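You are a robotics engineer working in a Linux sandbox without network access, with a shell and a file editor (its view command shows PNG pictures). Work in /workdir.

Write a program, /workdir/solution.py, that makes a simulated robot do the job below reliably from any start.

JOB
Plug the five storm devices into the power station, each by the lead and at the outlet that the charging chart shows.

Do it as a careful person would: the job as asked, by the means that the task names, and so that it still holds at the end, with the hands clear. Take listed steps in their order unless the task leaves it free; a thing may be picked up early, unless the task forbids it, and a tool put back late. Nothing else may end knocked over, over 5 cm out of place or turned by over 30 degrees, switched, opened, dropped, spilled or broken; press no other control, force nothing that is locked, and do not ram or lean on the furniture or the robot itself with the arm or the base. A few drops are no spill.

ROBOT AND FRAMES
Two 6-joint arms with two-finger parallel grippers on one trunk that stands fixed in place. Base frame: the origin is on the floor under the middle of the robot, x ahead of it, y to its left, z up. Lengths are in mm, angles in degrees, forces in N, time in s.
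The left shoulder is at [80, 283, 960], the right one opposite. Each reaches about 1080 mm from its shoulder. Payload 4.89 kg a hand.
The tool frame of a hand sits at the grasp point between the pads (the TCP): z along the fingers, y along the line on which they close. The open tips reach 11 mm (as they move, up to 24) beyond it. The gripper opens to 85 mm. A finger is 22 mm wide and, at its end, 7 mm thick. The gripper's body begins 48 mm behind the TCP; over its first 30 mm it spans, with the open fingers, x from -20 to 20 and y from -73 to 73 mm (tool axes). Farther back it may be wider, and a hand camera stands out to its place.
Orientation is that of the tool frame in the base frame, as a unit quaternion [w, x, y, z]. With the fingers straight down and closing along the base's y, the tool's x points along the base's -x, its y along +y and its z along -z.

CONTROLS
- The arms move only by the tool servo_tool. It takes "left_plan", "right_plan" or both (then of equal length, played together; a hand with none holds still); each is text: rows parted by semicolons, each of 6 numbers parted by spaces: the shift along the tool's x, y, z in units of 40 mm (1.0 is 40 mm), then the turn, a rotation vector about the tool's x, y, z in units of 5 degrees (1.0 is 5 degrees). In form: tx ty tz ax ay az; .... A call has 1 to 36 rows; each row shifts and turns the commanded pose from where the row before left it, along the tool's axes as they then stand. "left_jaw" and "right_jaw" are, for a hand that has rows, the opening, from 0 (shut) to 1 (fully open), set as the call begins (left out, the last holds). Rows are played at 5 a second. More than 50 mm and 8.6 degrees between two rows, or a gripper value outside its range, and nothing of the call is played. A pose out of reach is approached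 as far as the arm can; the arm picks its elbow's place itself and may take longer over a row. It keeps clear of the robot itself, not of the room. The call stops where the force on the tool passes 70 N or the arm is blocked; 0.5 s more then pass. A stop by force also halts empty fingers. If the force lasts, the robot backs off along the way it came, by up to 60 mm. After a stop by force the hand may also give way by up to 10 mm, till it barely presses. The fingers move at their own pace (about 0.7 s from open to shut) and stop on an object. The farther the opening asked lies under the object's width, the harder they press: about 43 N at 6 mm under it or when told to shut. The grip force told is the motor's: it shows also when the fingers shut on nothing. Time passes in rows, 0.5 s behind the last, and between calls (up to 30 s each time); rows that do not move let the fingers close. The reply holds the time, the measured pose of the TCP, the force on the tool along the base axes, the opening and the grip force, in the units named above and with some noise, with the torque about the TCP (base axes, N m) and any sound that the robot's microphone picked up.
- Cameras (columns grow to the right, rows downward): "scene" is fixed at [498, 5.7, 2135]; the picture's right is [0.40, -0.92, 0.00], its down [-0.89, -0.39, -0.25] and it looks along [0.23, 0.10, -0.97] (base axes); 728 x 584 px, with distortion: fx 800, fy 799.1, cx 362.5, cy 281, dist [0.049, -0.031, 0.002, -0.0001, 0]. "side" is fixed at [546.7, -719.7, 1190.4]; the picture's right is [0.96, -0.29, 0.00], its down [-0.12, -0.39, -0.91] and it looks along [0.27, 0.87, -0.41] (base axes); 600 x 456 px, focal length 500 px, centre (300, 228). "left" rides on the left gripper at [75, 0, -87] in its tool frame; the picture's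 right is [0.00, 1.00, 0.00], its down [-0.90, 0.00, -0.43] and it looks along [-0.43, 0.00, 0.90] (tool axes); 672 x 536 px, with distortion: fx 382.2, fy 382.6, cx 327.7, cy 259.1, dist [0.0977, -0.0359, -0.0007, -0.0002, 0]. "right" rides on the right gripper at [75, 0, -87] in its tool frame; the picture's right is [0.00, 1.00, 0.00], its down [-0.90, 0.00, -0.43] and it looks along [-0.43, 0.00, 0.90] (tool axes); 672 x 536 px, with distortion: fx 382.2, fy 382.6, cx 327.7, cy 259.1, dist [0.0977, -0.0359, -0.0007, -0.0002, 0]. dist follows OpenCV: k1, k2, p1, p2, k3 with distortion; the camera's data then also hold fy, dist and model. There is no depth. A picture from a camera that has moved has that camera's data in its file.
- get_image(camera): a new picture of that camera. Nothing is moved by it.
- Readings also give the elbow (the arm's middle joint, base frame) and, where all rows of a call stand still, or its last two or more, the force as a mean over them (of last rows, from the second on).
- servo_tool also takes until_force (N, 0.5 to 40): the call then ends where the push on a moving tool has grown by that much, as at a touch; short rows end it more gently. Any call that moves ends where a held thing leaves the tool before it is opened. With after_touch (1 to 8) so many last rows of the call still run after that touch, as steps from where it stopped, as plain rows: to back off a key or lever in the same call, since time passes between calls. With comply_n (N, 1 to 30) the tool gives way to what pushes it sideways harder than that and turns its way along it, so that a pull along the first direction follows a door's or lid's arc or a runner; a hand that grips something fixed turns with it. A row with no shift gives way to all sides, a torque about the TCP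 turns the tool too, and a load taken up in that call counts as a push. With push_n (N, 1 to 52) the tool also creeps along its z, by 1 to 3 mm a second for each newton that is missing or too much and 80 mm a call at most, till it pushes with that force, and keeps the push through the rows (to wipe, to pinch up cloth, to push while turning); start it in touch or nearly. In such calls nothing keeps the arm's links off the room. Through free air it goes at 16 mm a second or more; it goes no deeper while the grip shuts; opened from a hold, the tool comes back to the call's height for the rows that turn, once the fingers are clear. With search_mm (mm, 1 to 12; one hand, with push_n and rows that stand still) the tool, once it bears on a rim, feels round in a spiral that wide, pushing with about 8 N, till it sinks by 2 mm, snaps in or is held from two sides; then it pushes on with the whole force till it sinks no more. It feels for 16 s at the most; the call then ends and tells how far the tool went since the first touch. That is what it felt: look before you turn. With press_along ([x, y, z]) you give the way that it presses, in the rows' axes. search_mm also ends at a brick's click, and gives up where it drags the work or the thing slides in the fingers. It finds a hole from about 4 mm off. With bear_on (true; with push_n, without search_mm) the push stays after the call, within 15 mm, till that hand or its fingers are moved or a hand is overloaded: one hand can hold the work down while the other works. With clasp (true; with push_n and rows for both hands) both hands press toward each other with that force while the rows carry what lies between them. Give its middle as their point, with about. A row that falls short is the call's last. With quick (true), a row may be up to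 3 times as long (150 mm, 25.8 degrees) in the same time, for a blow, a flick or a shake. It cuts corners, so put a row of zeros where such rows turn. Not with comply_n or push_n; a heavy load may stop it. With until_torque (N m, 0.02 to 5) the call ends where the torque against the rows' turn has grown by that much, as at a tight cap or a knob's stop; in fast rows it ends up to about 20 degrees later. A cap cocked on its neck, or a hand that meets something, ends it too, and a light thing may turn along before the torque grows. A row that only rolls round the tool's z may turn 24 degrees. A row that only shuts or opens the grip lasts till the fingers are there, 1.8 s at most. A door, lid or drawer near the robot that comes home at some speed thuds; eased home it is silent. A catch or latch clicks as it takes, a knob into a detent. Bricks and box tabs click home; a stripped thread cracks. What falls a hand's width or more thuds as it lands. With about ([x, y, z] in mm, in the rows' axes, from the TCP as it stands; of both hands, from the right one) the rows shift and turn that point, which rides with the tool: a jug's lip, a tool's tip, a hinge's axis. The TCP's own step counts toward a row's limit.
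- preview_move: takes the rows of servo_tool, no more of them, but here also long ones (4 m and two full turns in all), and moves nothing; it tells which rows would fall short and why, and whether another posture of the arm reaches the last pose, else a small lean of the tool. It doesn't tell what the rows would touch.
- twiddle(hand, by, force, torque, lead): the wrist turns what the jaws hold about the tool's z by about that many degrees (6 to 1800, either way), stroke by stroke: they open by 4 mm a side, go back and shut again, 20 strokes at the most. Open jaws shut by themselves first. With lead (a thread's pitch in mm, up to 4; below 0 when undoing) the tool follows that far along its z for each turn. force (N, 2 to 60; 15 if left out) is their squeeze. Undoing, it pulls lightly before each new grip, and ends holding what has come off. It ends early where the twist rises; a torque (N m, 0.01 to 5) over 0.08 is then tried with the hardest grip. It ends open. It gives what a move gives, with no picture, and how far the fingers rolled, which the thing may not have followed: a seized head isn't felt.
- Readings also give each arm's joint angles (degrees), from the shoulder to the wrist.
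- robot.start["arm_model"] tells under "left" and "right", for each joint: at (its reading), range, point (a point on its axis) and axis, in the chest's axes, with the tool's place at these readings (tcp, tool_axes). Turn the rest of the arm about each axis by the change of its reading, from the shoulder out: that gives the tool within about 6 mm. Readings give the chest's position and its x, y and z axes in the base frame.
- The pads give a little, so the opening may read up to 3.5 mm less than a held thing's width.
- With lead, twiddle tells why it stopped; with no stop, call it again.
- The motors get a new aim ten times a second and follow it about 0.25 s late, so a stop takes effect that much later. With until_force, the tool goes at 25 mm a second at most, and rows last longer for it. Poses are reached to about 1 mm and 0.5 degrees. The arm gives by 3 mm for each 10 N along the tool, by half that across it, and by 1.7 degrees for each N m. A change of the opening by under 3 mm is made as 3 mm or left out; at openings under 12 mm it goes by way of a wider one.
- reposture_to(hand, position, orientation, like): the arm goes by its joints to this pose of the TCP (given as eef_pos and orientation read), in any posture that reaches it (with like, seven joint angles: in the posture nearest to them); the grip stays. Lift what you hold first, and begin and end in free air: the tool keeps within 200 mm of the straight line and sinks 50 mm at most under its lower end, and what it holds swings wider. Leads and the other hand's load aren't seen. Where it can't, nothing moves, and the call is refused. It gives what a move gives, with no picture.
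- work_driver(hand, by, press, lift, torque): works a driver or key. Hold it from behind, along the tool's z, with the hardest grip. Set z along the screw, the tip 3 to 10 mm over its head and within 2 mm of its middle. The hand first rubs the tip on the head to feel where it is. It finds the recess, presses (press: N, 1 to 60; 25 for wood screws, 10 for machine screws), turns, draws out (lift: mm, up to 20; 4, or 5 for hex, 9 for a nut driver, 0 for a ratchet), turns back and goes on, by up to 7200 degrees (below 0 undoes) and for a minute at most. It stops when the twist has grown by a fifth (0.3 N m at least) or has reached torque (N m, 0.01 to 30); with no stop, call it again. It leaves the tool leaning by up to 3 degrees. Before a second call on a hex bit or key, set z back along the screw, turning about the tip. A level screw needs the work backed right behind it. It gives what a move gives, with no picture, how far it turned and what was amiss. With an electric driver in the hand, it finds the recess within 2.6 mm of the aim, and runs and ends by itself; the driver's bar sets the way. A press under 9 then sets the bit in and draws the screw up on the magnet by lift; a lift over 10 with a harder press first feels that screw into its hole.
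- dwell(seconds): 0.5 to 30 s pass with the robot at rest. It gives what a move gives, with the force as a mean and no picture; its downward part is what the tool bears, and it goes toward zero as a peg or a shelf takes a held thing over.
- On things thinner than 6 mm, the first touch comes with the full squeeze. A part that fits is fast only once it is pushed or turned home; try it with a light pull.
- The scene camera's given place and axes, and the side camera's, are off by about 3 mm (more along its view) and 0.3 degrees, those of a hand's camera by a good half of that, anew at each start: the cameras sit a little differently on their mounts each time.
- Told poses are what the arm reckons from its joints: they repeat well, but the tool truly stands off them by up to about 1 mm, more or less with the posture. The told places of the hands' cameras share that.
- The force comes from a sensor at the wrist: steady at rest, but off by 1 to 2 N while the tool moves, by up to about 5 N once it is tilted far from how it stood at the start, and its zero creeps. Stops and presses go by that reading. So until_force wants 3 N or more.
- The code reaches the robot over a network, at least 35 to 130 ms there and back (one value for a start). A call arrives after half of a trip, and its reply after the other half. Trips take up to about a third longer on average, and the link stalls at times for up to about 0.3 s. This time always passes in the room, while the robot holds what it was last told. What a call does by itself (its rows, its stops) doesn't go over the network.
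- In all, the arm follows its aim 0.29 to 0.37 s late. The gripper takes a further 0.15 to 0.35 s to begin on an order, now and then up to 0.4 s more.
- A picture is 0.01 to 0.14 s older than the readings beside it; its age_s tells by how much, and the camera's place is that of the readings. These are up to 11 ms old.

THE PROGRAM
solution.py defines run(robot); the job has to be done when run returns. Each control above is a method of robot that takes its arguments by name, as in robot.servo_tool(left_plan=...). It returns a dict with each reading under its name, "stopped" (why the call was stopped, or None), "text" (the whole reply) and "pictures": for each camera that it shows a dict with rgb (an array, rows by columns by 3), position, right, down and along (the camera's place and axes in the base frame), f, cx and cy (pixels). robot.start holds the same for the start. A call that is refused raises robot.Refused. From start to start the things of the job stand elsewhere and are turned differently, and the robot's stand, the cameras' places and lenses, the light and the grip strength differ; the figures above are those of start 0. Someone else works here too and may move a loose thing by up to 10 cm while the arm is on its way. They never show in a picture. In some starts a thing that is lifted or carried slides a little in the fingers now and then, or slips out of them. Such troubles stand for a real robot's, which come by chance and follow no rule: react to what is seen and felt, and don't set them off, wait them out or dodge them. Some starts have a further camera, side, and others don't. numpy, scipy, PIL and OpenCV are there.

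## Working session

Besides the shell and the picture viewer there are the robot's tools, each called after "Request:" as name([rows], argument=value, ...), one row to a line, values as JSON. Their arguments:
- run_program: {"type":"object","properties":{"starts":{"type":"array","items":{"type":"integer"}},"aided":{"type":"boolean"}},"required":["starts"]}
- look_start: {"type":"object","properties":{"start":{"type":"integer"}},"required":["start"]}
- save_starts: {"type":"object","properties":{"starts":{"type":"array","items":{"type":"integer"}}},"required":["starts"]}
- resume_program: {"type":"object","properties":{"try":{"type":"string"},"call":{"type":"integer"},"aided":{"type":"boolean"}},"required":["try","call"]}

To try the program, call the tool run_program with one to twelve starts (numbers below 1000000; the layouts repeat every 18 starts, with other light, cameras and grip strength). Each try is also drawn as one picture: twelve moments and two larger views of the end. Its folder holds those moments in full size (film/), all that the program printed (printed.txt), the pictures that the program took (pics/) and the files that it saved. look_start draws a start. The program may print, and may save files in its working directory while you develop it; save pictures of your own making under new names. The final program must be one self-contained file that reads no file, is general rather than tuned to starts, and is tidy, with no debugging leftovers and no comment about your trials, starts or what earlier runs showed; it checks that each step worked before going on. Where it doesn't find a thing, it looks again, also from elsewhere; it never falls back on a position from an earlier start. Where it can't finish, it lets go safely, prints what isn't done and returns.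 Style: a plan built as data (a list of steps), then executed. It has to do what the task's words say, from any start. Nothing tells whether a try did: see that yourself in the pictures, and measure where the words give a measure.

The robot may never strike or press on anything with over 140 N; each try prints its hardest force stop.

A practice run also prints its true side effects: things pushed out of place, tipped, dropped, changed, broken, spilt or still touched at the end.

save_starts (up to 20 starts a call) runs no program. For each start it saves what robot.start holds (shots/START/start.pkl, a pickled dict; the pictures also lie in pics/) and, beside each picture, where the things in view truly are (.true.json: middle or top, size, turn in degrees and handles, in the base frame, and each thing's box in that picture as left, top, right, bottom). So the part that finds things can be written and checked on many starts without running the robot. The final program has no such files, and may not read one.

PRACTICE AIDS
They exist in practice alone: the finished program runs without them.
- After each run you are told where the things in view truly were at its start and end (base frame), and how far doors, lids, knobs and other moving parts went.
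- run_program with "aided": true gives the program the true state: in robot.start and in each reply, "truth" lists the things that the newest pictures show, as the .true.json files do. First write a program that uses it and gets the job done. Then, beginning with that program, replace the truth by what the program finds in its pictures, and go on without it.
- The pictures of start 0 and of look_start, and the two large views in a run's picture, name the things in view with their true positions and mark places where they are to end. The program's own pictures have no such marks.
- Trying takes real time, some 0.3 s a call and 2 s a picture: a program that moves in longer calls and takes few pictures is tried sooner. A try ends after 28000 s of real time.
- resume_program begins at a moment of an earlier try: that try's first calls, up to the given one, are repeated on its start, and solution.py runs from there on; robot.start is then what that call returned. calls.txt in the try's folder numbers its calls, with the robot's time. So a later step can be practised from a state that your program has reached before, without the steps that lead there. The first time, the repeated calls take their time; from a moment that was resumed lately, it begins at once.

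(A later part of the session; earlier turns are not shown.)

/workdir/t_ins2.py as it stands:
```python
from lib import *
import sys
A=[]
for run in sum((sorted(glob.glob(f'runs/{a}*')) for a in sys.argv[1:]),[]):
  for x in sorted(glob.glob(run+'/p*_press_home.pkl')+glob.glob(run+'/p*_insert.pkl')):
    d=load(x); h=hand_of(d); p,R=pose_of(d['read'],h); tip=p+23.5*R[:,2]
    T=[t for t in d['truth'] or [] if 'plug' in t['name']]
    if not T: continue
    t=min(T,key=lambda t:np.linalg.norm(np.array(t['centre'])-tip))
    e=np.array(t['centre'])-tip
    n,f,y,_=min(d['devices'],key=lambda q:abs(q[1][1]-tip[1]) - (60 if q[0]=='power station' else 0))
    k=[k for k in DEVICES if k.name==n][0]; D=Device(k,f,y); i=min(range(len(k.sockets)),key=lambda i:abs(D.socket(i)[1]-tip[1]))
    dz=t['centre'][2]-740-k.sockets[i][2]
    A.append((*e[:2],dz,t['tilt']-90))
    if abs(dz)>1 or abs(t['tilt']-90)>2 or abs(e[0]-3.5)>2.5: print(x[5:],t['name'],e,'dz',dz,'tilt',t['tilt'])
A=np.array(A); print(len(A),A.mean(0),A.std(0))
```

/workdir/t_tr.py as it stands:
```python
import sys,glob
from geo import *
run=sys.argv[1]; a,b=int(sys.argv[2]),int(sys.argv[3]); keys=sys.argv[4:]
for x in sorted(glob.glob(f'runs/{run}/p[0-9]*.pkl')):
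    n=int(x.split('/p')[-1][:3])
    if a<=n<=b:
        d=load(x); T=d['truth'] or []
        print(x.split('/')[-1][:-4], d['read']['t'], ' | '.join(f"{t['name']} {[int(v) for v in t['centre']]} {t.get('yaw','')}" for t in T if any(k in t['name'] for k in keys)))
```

```bash
cd /workdir && python lg.py 029_start44 | cut -c1-260; python t_tr.py 029_start44 1 30 "red wide"
```

```text
== red power station 0 #0 t 358.4
 watch -> <red wide [832.2 -207.8] -59 f0.87> c0/0/0/0 [#7 p2]
 grasp right grip(-4,15,1.0,0.0) -> 18.7 [#14 p2]
 bring -> [#19 p3]
 844.2(-9,-1,2) 844.2(-13,-1,2) 844.1(-19,-1,3)
 844.6(-3,1,1) 844.6(-9,-0,2) 844.6(-13,-1,2) 844.6(-22,-2,3)
 844.2(-3,1,0) 844.2(-7,2,1) 844.2(-14,-1,2) 844.3(-19,-2,3)
 845.2(-5,0,2) 845.2(-15,-1,3) 845.2(-19,-2,3)
 845.3(-10,-1,2) 845.4(-15,-2,2) 845.3(-21,-1,2) 845.3(-24,-2,3) 845.7(-31,-3,4) 846.3(-33,-1,2) 847.7(-36,-2,-1) 849.8(-35,-1,-3) 851.7(-34,-1,-4) 853.6(-33,1,-5) 858.0(-27,1,-8) 860.4(-24,1,-9) 860.4(-33,-2,-5) 860.5(-37,-3,-4) 860.5(-43,-2,-2) 860.4(-47,-3,
 press_home -> stuck [#83 p7]
 watch -> <red wide [850.7 55.3] 43 f0.89> c0/0/0/0 [#108 p16]
 shift -> False [#108 p16]
 tow -> True [#114 p16]
 watch -> <red wide [831.8 36.7] 39 f0.81> c0/19/67/47 [#117 p17]
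 shift -> False [#117 p17]
 tow -> True [#124 p17]
 watch -> <red wide [788.9 3.4] 31 f0.53> c76/82/79/79 [#128 p18]
 tow -> True [#134 p18]
 watch -> <red wide [737.6 -17.2] 35 f0.83> c0/2/2/2 [#138 p19]
 grasp left grip(-4,15,1.0,0.0) -> 18.0 [#146 p19]
 bring -> [#148 p20]
 845.1(-4,-1,-1) 845.5(-7,0,0) 846.2(-12,1,1) 848.0(-15,1,2) 848.7(-18,1,2) 848.8(-22,0,2) 852.5(-17,-1,1)* 852.5(-17,-1,1)
 press_home -> clicked [#161 p20]

p001_sight 367.2 red wide plug [831, -208, 748] -150.0
p002_watch 375.9 red wide plug [831, -208, 748] -150.0
p003_bring 399.9 red wide plug [829, 63, 789] -89.0
p004_press_home 415.0 red wide plug [829, 64, 790] -90.0
p005_press_home 427.4 red wide plug [829, 64, 791] -90.0
p006_press_home 439.8 red wide plug [829, 64, 789] -90.0
p007_press_home 452.2 red wide plug [829, 64, 790] -89.0
p008_locate 495.4 red wide plug [850, 56, 745] -46.0
p009_sight 503.6 red wide plug [850, 56, 745] -46.0
p010_sight 505.4 red wide plug [850, 56, 745] -46.0
p011_find_leads 509.2 red wide plug [850, 56, 745] -46.0
p012_find_leads 511.9 red wide plug [850, 56, 745] -46.0
p013_find_leads 514.7 red wide plug [850, 56, 745] -46.0
p014_find_leads 521.3 red wide plug [850, 56, 745] -46.0
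p015_find_leads 524.1 red wide plug [850, 56, 745] -46.0
p016_watch 532.7 red wide plug [850, 56, 745] -46.0
p017_watch 553.2 red wide plug [831, 37, 745] -51.0
p018_watch 581.6 red wide plug [788, 4, 745] -60.0
p019_watch 609.0 red wide plug [737, -17, 746] -56.0
p020_bring 628.7 red wide plug [829, 64, 786] -89.0
p021_is_plugged 654.2 red wide plug [856, 64, 786] -90.0
```

```bash
cd /workdir && sed -i "s/glob.glob(run+'\/p\*_insert.pkl')/glob.glob(run+'\/p*_bring.pkl')/" t_ins2.py && python t_ins2.py 028; python lg.py 025_start24 "white battery" "orange search" | cut -c1-330; sed -n '/def press_home/,/def leave_plugged/p' src/f_job.py
```

```text
028_start41/p059_bring.pkl red narrow plug [2.7 0.3 0.9] dz 1.0 tilt 87
028_start41/p072_bring.pkl orange round plug [6.7 0.3 1.6] dz 0.0 tilt 90
028_start44/p036_bring.pkl red wide plug [ 4.  -0.1  5.7] dz 4.0 tilt 91
028_start44/p037_press_home.pkl red wide plug [ 4.6 -0.1  5.3] dz 4.0 tilt 91
028_start44/p049_bring.pkl white round plug [6.2 1.1 0.8] dz 0.0 tilt 90
028_start45/p047_bring.pkl white round plug [ 3.6 -0.3  0.2] dz 1.0 tilt 93
028_start47/p062_bring.pkl green narrow plug [ 4.5 -0.1 -2.7] dz -2.0 tilt 91
028_start47/p066_bring.pkl white round plug [6.3 0.3 1.7] dz 0.0 tilt 90
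028_start48/p079_bring.pkl orange round plug [7.5 0.8 0.7] dz 0.0 tilt 90
028_start49/p048_bring.pkl orange round plug [ 2.7  0.8 -0.4] dz 0.0 tilt 93
028_start49/p052_bring.pkl blue narrow plug [ 4.2  1.4 -4.1] dz -2.0 tilt 92
028_start50/p034_bring.pkl red wide plug [ 3.8 -0.   2.1] dz 1.0 tilt 87
028_start51/p040_bring.pkl green wide plug [ 3.4  0.4 -2.9] dz -2.0 tilt 93
028_start53/p030_bring.pkl blue wide plug [ 4.7  0.9 -1.8] dz -2.0 tilt 91
028_start53/p077_bring.pkl orange round plug [ 6.6 -0.5  0.7] dz 0.0 tilt 90
120 [3.9 0.1 0.1 0.1] [1.1 0.6 0.8 0.9]
== white battery fan 0 #435 t 772.5
 watch -> <white round [671.1 413.7] 96 f0.86> c0/0/0/0 [#441 p65]
 grasp left grip(-4,15,1.0,0.0) -> 12.0 [#449 p65]
 838.8(-4,1,3) 839.7(-7,0,5) 841.1(-9,2,5) 842.2(-11,3,5) 843.2(-14,4,5) 844.0(-17,6,6) 844.3(-23,5,6) 845.1(-26,8,8) 846.0(-30,10,7) 846.4(-34,10,8) 847.1(-37,12,8) 847.9(-41,13,8) 848.4(-46,12,11) 850.0(-47,12,10) 855.5(-38,13,6) 855.6(-42,13,6) 855.6(-47,14,7)
 847.7(-2,1,-2) 852.0(-6,2,-0) 852.6(-10,4,-1) 852.7(-15,6,-1) 853.7(-20,8,-1) 854.1(-23,9,-2) 854.2(-28,9,-2) 854.7(-33,11,1) 855.0(-39,13,2) 855.7(-42,14,3) 856.8(-47,16,3)
 OK peak 21 end 856.6(-21,7,3)
    def press_home(self, hold, device, index, view):
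        """Tries the held plug in the socket, a little higher or lower each time: CLICKED, STUCK or MISSED."""
        arm, ahead, left = hold.arm, heading(device.yaw), heading(device.yaw + 90)
        socket = device.socket(index)
        pin = hold.grip.at_socket(device, index, -hold.plug.kind.pin).local(socket)
        seen = find_socket(view, device, index, (6, 6))
        for rise, tilt in NUDGES:
            if seen is not None:
                socket = socket + (seen.socket(index) - socket) @ left * left
            start = Pose.putting(pin, socket + rise * UP - 2 * ahead, device.yaw, hold.grip.tilt + tilt)
            if arm.settle(start, step=4) and self.push(arm, ahead, trial=True):
                return CLICKED
            if not hold.lasts():
                return STUCK
            arm.move(start.shifted((2 - STAND_OFF) * ahead), step=5, hold=1)
            before, seen = seen, find_socket(arm.view(self.table), device, index, (6, 6))
            if before and not seen:     # the pin has stayed in the socket and drawn the device along
                return CLICKED if self.push(arm, ahead, trial=False) else STUCK
        return MISSED

    def leave_plugged(self, arm, kind, index, clicked):
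```

```bash
cd /workdir && wc -l src/*.py && cat src/f_job.py
```

```text
  144 src/a_facts.py
  144 src/b_view.py
  224 src/c_find.py
  174 src/d_arm.py
   81 src/e_grip.py
  568 src/f_job.py
 1335 total

# ---------------------------------------------------------------- the job

TABLE_GUESS = 740
AHEAD = heading(0)
LEAD_ORDER = ("blue", "red", "green", "white", "orange")
CLICKED, STUCK, MISSED = "clicked", "stuck", "missed"
NUDGES = ((0, 0), (1.7, 3), (-1.7, -2), (3.2, 9), (-3.4, -5), (1.5, 12), (5, 6), (-5, 0))   # rise, and tilt with it


@dataclass
class Hold:
    """A plug in a hand, and where it was taken from."""
    arm: Arm
    plug: Plug
    grip: Grip

    def lasts(self):
        return abs(self.arm.opening - self.plug.width) < 1.5


class Job:
    def __init__(self, robot):
        self.arms = [Arm(robot, "left"), Arm(robot, "right")]
        self.table = TABLE_GUESS
        self.devices = {}                                       # by kind, as last seen
        self.stops = {}                                         # by kind: how far ahead it stands when seated
        self.loose = {colour: [] for colour in LEAD_COLOURS}    # the plugs that lie on the table
        self.clicks = {}                                        # by socket: pops heard before its click
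        self.awkward = None                                     # the plug that last failed, as it then lay
        self.flips = 0
        self.parked = set()

    def pops(self):
        """How often a plug has been heard to come out of a socket."""
        return sum(arm.heard.count("pop") for arm in self.arms)

    # ------------------------------------------------------------ getting about

    def front(self):
        """How far ahead the row of devices begins."""
        return min(device.foot[0] for device in self.devices.values())

    def best_arm(self, *poses):
        return max(self.arms, key=lambda arm: min(arm.spare_reach(pose) for pose in poses))

    def room(self, pose, opening):
        return clearance(pose, opening, self.devices.values())

    def fits(self, pose, opening):
        return self.best_arm(pose).spare_reach(pose) > 0 and self.room(pose, opening) > 3

    def fly(self, arm, goal, opening):
        """Takes an empty hand to the goal, over everything on the table; the other hand makes way."""
        for other in self.arms:
            if other is not arm:
                self.park(other)
        self.parked.discard(arm)
        return self._cross(arm, goal, opening)

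    def park(self, arm):
        if arm not in self.parked:
            self._cross(arm, Pose(np.array([520, 430 * arm.sign, self.table + 240]), tilt=15), OPEN)
            self.parked.add(arm)

    def _cross(self, arm, goal, opening):
        for height in (110, 200):
            start, end = (arm.drawn_in(pose.shifted(max(self.table + height - pose.tip[2], 0) * UP))
                          for pose in (arm.pose, goal))
            if min(self.room(start.towards(end, part), OPEN) for part in np.linspace(0, 1, 12)) > 8:
                break
        if start.tip[2] > arm.pose.tip[2] + 5:
            arm.move(start, step=30)
        return arm.move(end, arm.drawn_in(goal), opening=opening, step=40, hold=2)

    def look(self, arm, pose):
        self.fly(arm, pose, OPEN)
        return arm.view(self.table)

    def look_ahead(self, point, back, above, tilt, yaw=0.0):
        """A view of the point from a camera that far back from it and that far above it."""
        pose = Pose.putting(CAMERA, point - back * heading(yaw) + above * UP, yaw, tilt)
        return self.look(self.best_arm(pose), pose)

    def look_down(self, arm, point):
        camera = np.array([min(point[0], self.front() - 70), point[1] - 20 * arm.sign, self.table + 235])
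        return self.look(arm, Pose.putting(CAMERA, camera, 90 * arm.sign, -10))

    def look_along(self, x, height, tilt):
        """Views of the whole table, from left to right."""
        return [self.look(self.arms[y < 0], Pose(np.array([x, y, self.table + height]), tilt=tilt))
                for y in (400, 200, 0, -200, -400)]

    # ------------------------------------------------------------ getting to know the scene

    def check_cameras(self):
        for arm in self.arms:
            for x, y in ((720, 400), (700, 250), (680, 100)):
                self.fly(arm, Pose(np.array([x, y * arm.sign, self.table + 200]), tilt=-10), OPEN)
                pose = arm.measured()
                error = mount_error(arm.picture(), pose.tcp, pose.axes)
                if error is not None:
                    arm.mount = error
                    break
        return True

    def feel_table(self):
        arm = self.arms[0]
        view = self.look(arm, Pose(np.array([640, 200, self.table + 240]), tilt=10))
        spots = lattice(np.arange(660, 770, 5), np.arange(50, 400, 5), [self.table])
        patch = lattice(np.arange(-16, 17, 4), np.arange(-22, 23, 4), [0])
        bare = view.sample(view.masks["table"] * view.free, spots[:, None] + patch).mean(1)
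        spot = Pose(spots[np.argmax(bare)])
        self.fly(arm, spot.shifted(45 * UP), 14)
        if arm.move(spot.shifted(-100 * UP), step=2, until_force=4):
            return False
        self.table = arm.pose.tip[2]
        return True

    def find_devices(self):
        """Looks along the whole table for the devices, from a second distance if need be."""
        views, places = [], lattice(np.arange(700, 1000, 8), np.arange(-600, 640, 8))
        for stand in ((640, 238, 18), (700, 280, 8)):
            views += self.look_along(*stand)
            if all([self.note(find_device(views, kind, places)) for kind in DEVICES]):
                return True
        return False

    def find_leads(self):
        """Looks along the whole table for the loose plugs, and from above too if some are missing."""
        self.loose = {colour: [] for colour in LEAD_COLOURS}

        def all_found(views):
            for view in views:
                for colour in filter(self.free_ends, LEAD_COLOURS):
                    seen = find_plugs(view, colour, self.free_ends(colour), self.devices.values(),
                                      (self.front() - 100, view.origin[1]), 210)
                    self.loose[colour] = distinct(self.loose[colour] + seen)
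            return all(sum(plug.fit > 0.45 for plug in self.loose[colour]) >= len(self.free_ends(colour))
                       for colour in LEAD_COLOURS)

        return all_found(self.look_along(640, 238, 18)) or all_found(
            [self.look_down(self.arms[y < 0], (self.front(), y)) for y in (500, 330, 160, 0, -160, -330, -500)])

    def note(self, device):
        """Remembers where a device has been seen."""
        if device is not None:
            known = self.devices.get(device.kind, device)
            device = self.devices[device.kind] = replace(device, taken=known.taken)
        return device

    def is_taken(self, kind, index):
        return kind in self.devices and index in self.devices[kind].taken

    def free_ends(self, colour):
        """The kinds of this lead's plugs that are in no socket yet."""
        return [kind.sockets[index][0] for kind, index in LEAD_SOCKETS[colour] if not self.is_taken(kind, index)]

    def mark(self, kind, index, taken):
        device = self.devices[kind]
        self.devices[kind] = replace(device, taken=tuple(i for i in device.taken if i != index) + (index,) * taken)

    def locate(self, kind):
        """Looks for a device where it last stood, then all along the table."""
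        for again in (False, True):
            if again:
                self.find_devices()
            if kind in self.devices:
                foot = self.devices[kind].foot
                view = self.look_ahead(foot, 210, 260, 21)
                places = foot[:2] + lattice(np.arange(-120, 81, 6), np.arange(-110, 111, 6))
                device = find_device([view], kind, places)
                if device is not None:
                    return self.note(align_face(view, device))
        return None

    def sight(self, kind, index):
        """The device as a close look at this socket shows it; None unless the socket is there and empty."""
        device = self.devices.get(kind)
        if device is None:
            return None
        view = self.look_ahead(device.socket(index), 140, 135, 30, device.yaw)
        device = find_socket(view, align_face(view, device), index, (10, 6))
        return self.note(device) if device and (kind is not STATION or shows_an_end(view, device)) else None

    # ------------------------------------------------------------ seating the devices

    def slide_back(self, device, squaring):
        """Pushes a device with the fingertips till it stops; returns where its foot should then be."""
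        gap = 14 + 20 * abs(np.tan(np.radians(device.yaw)))
        start = Pose.putting([-11, 0, 0], device.foot - gap * AHEAD + 22 * UP, 0, 15)
        arm = self.best_arm(start.shifted(50 * AHEAD))
        force = 36 if device.kind is STATION else 7
        self.fly(arm, start.shifted(35 * UP), 28)
        arm.move(start, step=10)
        gone = 0.0
        while gone < 150:
            before = gone
            arm.move(start.shifted((gone + 60) * AHEAD), step=2, until_force=force)
            gone = (arm.pose.tip - start.tip) @ AHEAD
            if gone - before < 3:
                break
        if squaring:
            slant = np.sin(np.radians(device.yaw))
            arm.move(arm.pose.shifted([2 + 40 * abs(slant), device.kind.depth * slant, 0]), step=1.5, until_force=20)
        arm.move(arm.pose.shifted(-15 * AHEAD), arm.pose.shifted(30 * (UP - AHEAD)), step=15)
        return device.foot + (gone - gap) * AHEAD

    def seat(self, kind):
        """Slides a device squarely back against its stop, so that it can take the push of a plug."""
        device, at_stop = self.locate(kind), False
        for _ in range(3):
            if device is None:
                return False
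            stop = self.slide_back(device, squaring=at_stop)
            self.note(replace(device, foot=stop))
            device = self.locate(kind)
            at_stop = device is not None and abs(device.foot[0] - stop[0]) < 12
            if at_stop:
                self.stops[kind] = device.foot[0]
                if abs(device.yaw) < 2.6:
                    break
        return at_stop

    def ready(self, kind, index):
        """The device, seated and with this socket closely seen, or None."""
        device = self.sight(kind, index) or (self.locate(kind) and self.sight(kind, index))
        if device and not device.taken and (self.stops.get(kind, np.inf) - device.foot[0] > 12 or abs(device.yaw) > 4):
            self.seat(kind)
            return self.sight(kind, index)
        return device

    # ------------------------------------------------------------ picking a plug

    def expected_plug(self, colour, device, index):
        """The loose plug of this lead that is meant for the socket, as last seen."""
        kind = device.kind.sockets[index][0]
        plugs = [plug for plug in self.loose[colour] if plug.kind is kind or not plug.seen_closely]
        if kind is ROUND and device.kind is STATION:
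            partner = self.devices.get(next(other for _, lead, other in CHART if lead == colour), device)
            return max(plugs[:2], key=lambda plug: abs(plug.foot[1] - partner.foot[1]), default=None)
        return min(plugs, key=lambda plug: plug.kind is not kind, default=None)

    def remember(self, old, *new):
        """Puts newer sightings of a lead's plugs in the place of an older one."""
        self.loose[old.colour] = [*new] + [plug for plug in self.loose[old.colour] if all(
            np.linalg.norm(plug.foot - other.foot) > 16 for other in (old, *new))]

    def watch(self, colour, device, index):
        """The plug for this socket as a close look shows it, with what lies about it; None if it isn't found."""
        searches = 2
        for _ in range(9):
            expected = self.expected_plug(colour, device, index)
            if expected is None:
                if not searches:
                    break
                searches -= 1
                self.find_leads()
                continue
            view = self.look_down(self.best_arm(DEEP.pose(expected), DEEP.at_socket(device, index)), expected.foot)
            seen = find_plugs(view, colour, self.free_ends(colour), self.devices.values(), expected.foot, 120, True)
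            seen = [plug for plug in seen if plug.fit > 0.3 + 0.1 * searches]
            near = [plug for plug in seen if np.linalg.norm(plug.foot - expected.foot) < 30]
            self.remember(expected, *(near or [replace(plug, seen_closely=False) for plug in seen]))
            if near and (near[0].kind is device.kind.sockets[index][0] or near[0].on_edge):
                return Clutter(view, near[0], self.devices.values())
        return None

    def carrier(self, plug, grip, device, index):
        """The arm that can take the plug with this grip and bring it to the socket, or None."""
        poses = grip.pose(plug), grip.at_socket(device, index, 8)
        arm = self.best_arm(*poses)
        return arm if min(map(arm.spare_reach, poses)) > 0 and self.fits(poses[0], plug.width + 2 * GAP) else None

    def close_on(self, arm, pose, width):
        """Brings the fingers down on both sides of a plug and shuts them. False where something is in the way."""
        if not self.fly(arm, pose.drawn_back(45), width + 2 * GAP):
            return False
        arm.set_fingers(width + 2 * GAP)
        arm.settle(pose.drawn_back(18), step=12)
        arm.move(pose, step=5, hold=1)
        if arm.measured().tip[2] - pose.tip[2] > 3.2:
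            return False
        arm.set_fingers(0)
        return True

    def grasp(self, arm, plug, grip):
        """Lifts a plug off the table. The opening tells which plug it is, and whether it lay on its edge."""
        pose = grip.pose(plug)
        if self.close_on(arm, pose, WIDE.width if plug.on_edge else plug.width):
            ways = [replace(plug, kind=kind, on_edge=on_edge)
                    for kind in self.free_ends(plug.colour) for on_edge in (False, True)]
            hold = Hold(arm, min(ways, key=lambda way: abs(way.width - arm.opening)),
                        replace(grip, low=grip.low + arm.measured().tip[2] - pose.tip[2]))
            if hold.lasts() and arm.move(pose.shifted(14 * UP), step=7) and hold.lasts():
                return hold
        self.let_go(arm)
        self.awkward = plug
        return None

    def let_go(self, arm):
        arm.set_fingers(min(max(arm.opening, 12) + 2 * GAP, OPEN))
        arm.move(arm.pose.drawn_back(45), step=15)

    def lay_down(self, hold, place):
        """Lowers the held plug onto the table at that place and lets go; one on its edge is rolled flat."""
        arm, pose = hold.arm, hold.grip.pose(place)
        arm.move(pose.shifted(14 * UP), step=20)
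        if hold.plug.on_edge:
            self.flips += 1
            rolled = [replace(pose, tip=place.foot + 25 * UP, roll=roll * (-1) ** self.flips) for roll in (65, -65)]
            pose = max(rolled, key=lambda way: min(self.room(way, 26), arm.spare_reach(way), 15))
            arm.move(pose.shifted(18 * UP), step=20)
        arm.move(pose.shifted(0.5 * UP), step=3, until_force=8)
        self.let_go(arm)
        self.remember(hold.plug, replace(place, kind=hold.plug.kind, on_edge=False, seen_closely=False))

    def tow(self, clutter):
        """Draws a plug away from the devices by its lead, under a fingertip. False where there is no room to."""
        plug = clutter.plug
        starts = (Pose.putting([7, 0, 0], point, 0, tilt) for point in clutter.lead_points() for tilt in (15, 30))
        start = next((pose for pose in starts if self.fits(pose, 0)), None)
        if start is None:
            return False
        way = (start.tip - plug.foot) * [1, 1, 0]
        way = way / np.linalg.norm(way) + np.interp(plug.foot[0], (680, 780), (1.0, -1.5)) * AHEAD
        way = 60 * way / np.linalg.norm(way)
        arm = self.best_arm(start)
        self.fly(arm, start.drawn_back(45), 0)
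        arm.settle(start.drawn_back(12), step=12)
        arm.move(start.shifted(-6 * UP), step=2, until_force=3)
        arm.move(arm.pose.shifted(way), step=5, push_n=4)
        arm.move(arm.pose.drawn_back(45), step=15)
        self.remember(plug, replace(plug, foot=plug.foot + 0.7 * way))
        return True

    def shift(self, clutter, device, index):
        """Lays a plug where it can be taken cleanly. False where the hand has no room to take it."""
        plug = clutter.plug
        grips = [Grip(ahead, 4, 4.3, turn) for turn in (0, 180) for ahead in range(-14, 15, 2)]
        grip = min((grip for grip in grips if self.fits(grip.pose(plug), WIDE.width + 2 * GAP)), default=None,
                   key=lambda g: clutter.in_the_way(g) + 0.1 * g.ahead ** 2 + 0.2 * max(abs(g.pose(plug).yaw), 100)
                   + 0.05 * g.turn)
        if grip is None:
            return False
        arm = self.best_arm(grip.pose(plug))
        yaw = np.clip(plug.yaw, -100, 100)
        station = self.devices[STATION].foot
        slack = max(np.linalg.norm(plug.foot - station) + 5, 300)
        place = next((place for place in clutter.clear_places((yaw, 0.7 * yaw))
                      if np.linalg.norm(place.foot - station) < slack and arm.spare_reach(grip.pose(place)) > 0
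                      and self.room(grip.pose(place), 26) > 8 and self.carrier(place, DEEP, device, index)), None)
        if place is None:
            return False
        hold = self.grasp(arm, plug, grip)
        if hold:
            self.lay_down(hold, place)
        return True

    def pick(self, colour, device, index):
        """Takes the plug for this socket, after freeing it if need be. None where that fails."""
        for tolerance in (15, 15, 20, 30, 50, 90, 200):
            clutter = self.watch(colour, device, index)
            if clutter is None:
                return None
            plug, awkward, self.awkward = clutter.plug, self.awkward, None
            failed_here = awkward is not None and np.linalg.norm(awkward.foot - plug.foot) < 12
            if (failed_here or clutter.on_top() > tolerance) and self.tow(clutter):
                continue
            grips = [grip for grip in (DEEP, SHALLOW) if self.carrier(plug, grip, device, index)
                     and max(clutter.against(), clutter.in_the_way(grip)) < tolerance]
            if grips and not plug.on_edge:
                hold = self.grasp(self.carrier(plug, grips[0], device, index), plug, grips[0])
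                if hold and hold.plug.kind is plug.kind and not hold.plug.on_edge:
                    return hold
                if hold:
                    self.lay_down(hold, plug)
            elif not self.shift(clutter, device, index):
                self.tow(clutter)
        return None

    # ------------------------------------------------------------ plugging in

    def route(self, hold, device, index):
        """The way from where the plug lay to the socket. It turns while still low, so that the lead folds flat."""
        start = hold.grip.pose(hold.plug).shifted(14 * UP)
        end = hold.grip.at_socket(device, index, -hold.plug.kind.pin - STAND_OFF)
        away = start.shifted(min(device.foot[0] - 75 - start.tip[0], 0) * AHEAD)
        turned = replace(end, tip=away.tip + (end.tip - away.tip) * [0, 0.12, 0])
        over = end.shifted(24 * UP)
        rising = replace(over, tip=np.array([*turned.towards(over, 0.4).tip[:2], over.tip[2]]))
        return [hold.arm.drawn_in(pose) for pose in (start, away, turned, rising, over)] + [end]

    def bring(self, hold, route, device, index):
        """Carries the plug before the socket, and returns the view from there; None where that fails.

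        If it has scooped up another lead, it is drawn out from under it, nose down, and brought over it."""
        arm, end = hold.arm, route[-1]
        nose_down = replace(end.shifted(-70 * AHEAD), tilt=end.tilt - 35)
        low = nose_down.shifted([-30, 0, self.table + 24 - end.tip[2]])
        shedding = [*map(arm.drawn_in, (nose_down, low, end.shifted([-100, 0, 50]), end.shifted(35 * UP))), end]
        for way in (route, shedding, shedding):
            if not (arm.settle(*way, step=18) and hold.lasts()):
                break
            view = arm.view(self.table)
            if not shows_rider(view, hold.plug.colour, device, index):
                return view
        return None

    def push(self, arm, ahead, trial):
        """Pushes a held plug on in small steps, giving way sideways. True once it clicks.

        A trial ends early where the plug stands on the socket's rim."""
        snaps, rest = arm.heard.count("snap"), arm.force
        loads, places, aside = [0.0], [arm.pose.tip @ ahead], np.zeros(3)
        for _ in range(26):
            moved = arm.move(arm.pose.shifted(2 * ahead + 0.1 * aside), hold=2)
            if arm.heard.count("snap") > snaps:
                arm.move(arm.pose.shifted(np.interp((rest - arm.force) @ ahead, (8, 20), (3, 0)) * ahead), hold=2)
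                return True
            felt = arm.force - rest
            loads.append(max(-felt @ ahead, loads[-1]))
            places.append(arm.measured().tip @ ahead)
            aside = (felt - (felt @ ahead) * ahead) * (loads[-1] > 3)
            sunk = np.interp(16, loads, places) - np.interp(5, loads, places)
            if not moved or arm.opening < 8 or loads[-1] > 48 or (trial and loads[-1] > 16 and sunk < 1.4):
                break
        return False

    def press_home(self, hold, device, index, view):
        """Tries the held plug in the socket, a little higher or lower each time: CLICKED, STUCK or MISSED."""
        arm, ahead, left = hold.arm, heading(device.yaw), heading(device.yaw + 90)
        socket = device.socket(index)
        pin = hold.grip.at_socket(device, index, -hold.plug.kind.pin).local(socket)
        seen = find_socket(view, device, index, (6, 6))
        for rise, tilt in NUDGES:
            if seen is not None:
                socket = socket + (seen.socket(index) - socket) @ left * left
            start = Pose.putting(pin, socket + rise * UP - 2 * ahead, device.yaw, hold.grip.tilt + tilt)
            if arm.settle(start, step=4) and self.push(arm, ahead, trial=True):
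                return CLICKED
            if not hold.lasts():
                return STUCK
            arm.move(start.shifted((2 - STAND_OFF) * ahead), step=5, hold=1)
            before, seen = seen, find_socket(arm.view(self.table), device, index, (6, 6))
            if before and not seen:     # the pin has stayed in the socket and drawn the device along
                return CLICKED if self.push(arm, ahead, trial=False) else STUCK
        return MISSED

    def leave_plugged(self, arm, kind, index, clicked):
        """Lets go of a plug that is, or may be, in its socket."""
        self.mark(kind, index, True)
        self.clicks[kind, index] = self.pops() if clicked else None
        arm.move(arm.measured())
        self.let_go(arm)

    def insert(self, hold, device, index):
        """Carries the plug to the socket and pushes it home; failing that, puts it back."""
        arm, route = hold.arm, self.route(hold, device, index)
        view = self.bring(hold, route, device, index)
        outcome = self.press_home(hold, device, index, view) if view else MISSED
        if outcome != MISSED:
            self.remember(hold.plug)
            self.leave_plugged(arm, device.kind, index, outcome == CLICKED)
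            return
        reached = np.argmin([np.linalg.norm(pose.tip - arm.pose.tip) for pose in route])
        if hold.lasts() and arm.move(*route[reached::-1], step=18) and hold.lasts():
            self.lay_down(hold, hold.plug)
            self.awkward = hold.plug
        else:
            self.remember(hold.plug, replace(hold.plug, foot=np.array([*arm.pose.tip[:2], self.table])))
            self.let_go(arm)

    def press_again(self, kind, index):
        """Takes a plug that may sit loosely in its socket and pushes it on firmly."""
        device = self.devices[kind]
        pose = DEEP.at_socket(device, index, -2)
        arm = self.best_arm(pose)
        had_clicked = self.clicks[kind, index] is not None
        held = self.close_on(arm, pose, kind.sockets[index][0].width) and arm.opening > 8
        clicked = held and (self.push(arm, heading(device.yaw), trial=False) or had_clicked)
        self.leave_plugged(arm, kind, index, clicked)

    def is_plugged(self, colour, kind, index):
        device = self.devices[kind]
        return shows_plug(self.look_ahead(device.socket(index), 85, 225, 8, device.yaw), colour, device, index)

    def connect(self, colour, kind, index):
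        """Sees to it that one end of a lead is in its socket, and has clicked there."""
        for tries_left in range(4, -1, -1):
            if self.is_taken(kind, index):
                clicked = self.clicks[kind, index] == self.pops()
                if clicked and self.is_plugged(colour, kind, index):
                    return True
                self.locate(kind)
                if self.sight(kind, index):
                    self.mark(kind, index, False)
                elif not self.is_plugged(colour, kind, index):
                    break
                elif clicked or not tries_left:
                    return clicked
                else:
                    self.press_again(kind, index)
                    continue
            device = tries_left and self.ready(kind, index)
            hold = device and self.pick(colour, device, index)
            if not hold:
                break
            self.insert(hold, device, index)
        return False

    def release(self):
        """Puts down whatever the hands hold."""
        for arm in self.arms:
            if arm.opening < 20:
                arm.pose = arm.measured()
                self.let_go(arm)

    def finish(self):
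        for arm in self.arms:
            self.park(arm)


@dataclass(frozen=True)
class Step:
    words: str
    action: Callable
    arguments: tuple = ()
    vital: bool = False     # nothing can follow where it fails
    aim: bool = False       # it is a part of the job, not a means to it


def make_plan():
    leads = sorted(CHART, key=lambda line: LEAD_ORDER.index(line[1]))
    connections = [
        *[Step(f"plug the {colour} lead into outlet {outlet}", Job.connect, (colour, STATION, outlet - 1), aim=True)
          for outlet, colour, _ in leads],
        *[Step(f"plug the {colour} lead into the {kind.name}", Job.connect, (colour, kind, 0), aim=True)
          for _, colour, kind in leads],
    ]
    return [
        Step("check the cameras", Job.check_cameras),
        Step("find the table's top", Job.feel_table, vital=True),
        Step("find the devices", Job.find_devices, vital=True),
        *[Step(f"seat the {kind.name}", Job.seat, (kind,)) for kind in DEVICES],
        Step("find the leads", Job.find_leads),
        *connections,
        *connections,       # the second round inspects each socket, and makes good what is amiss
    ]


def run(robot):
    job, plan = Job(robot), make_plan()
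    done = {step: False for step in plan if step.vital or step.aim}
    for step in plan:
        try:
            worked = step.action(job, *step.arguments)
        except robot.Refused:
            worked = False
            job.release()
        if step in done:
            done[step] = worked
        if step.vital and not worked:
            break
    job.finish()
    for step, worked in done.items():
        if not worked:
            print(f"Not done: {step.words}.")
```

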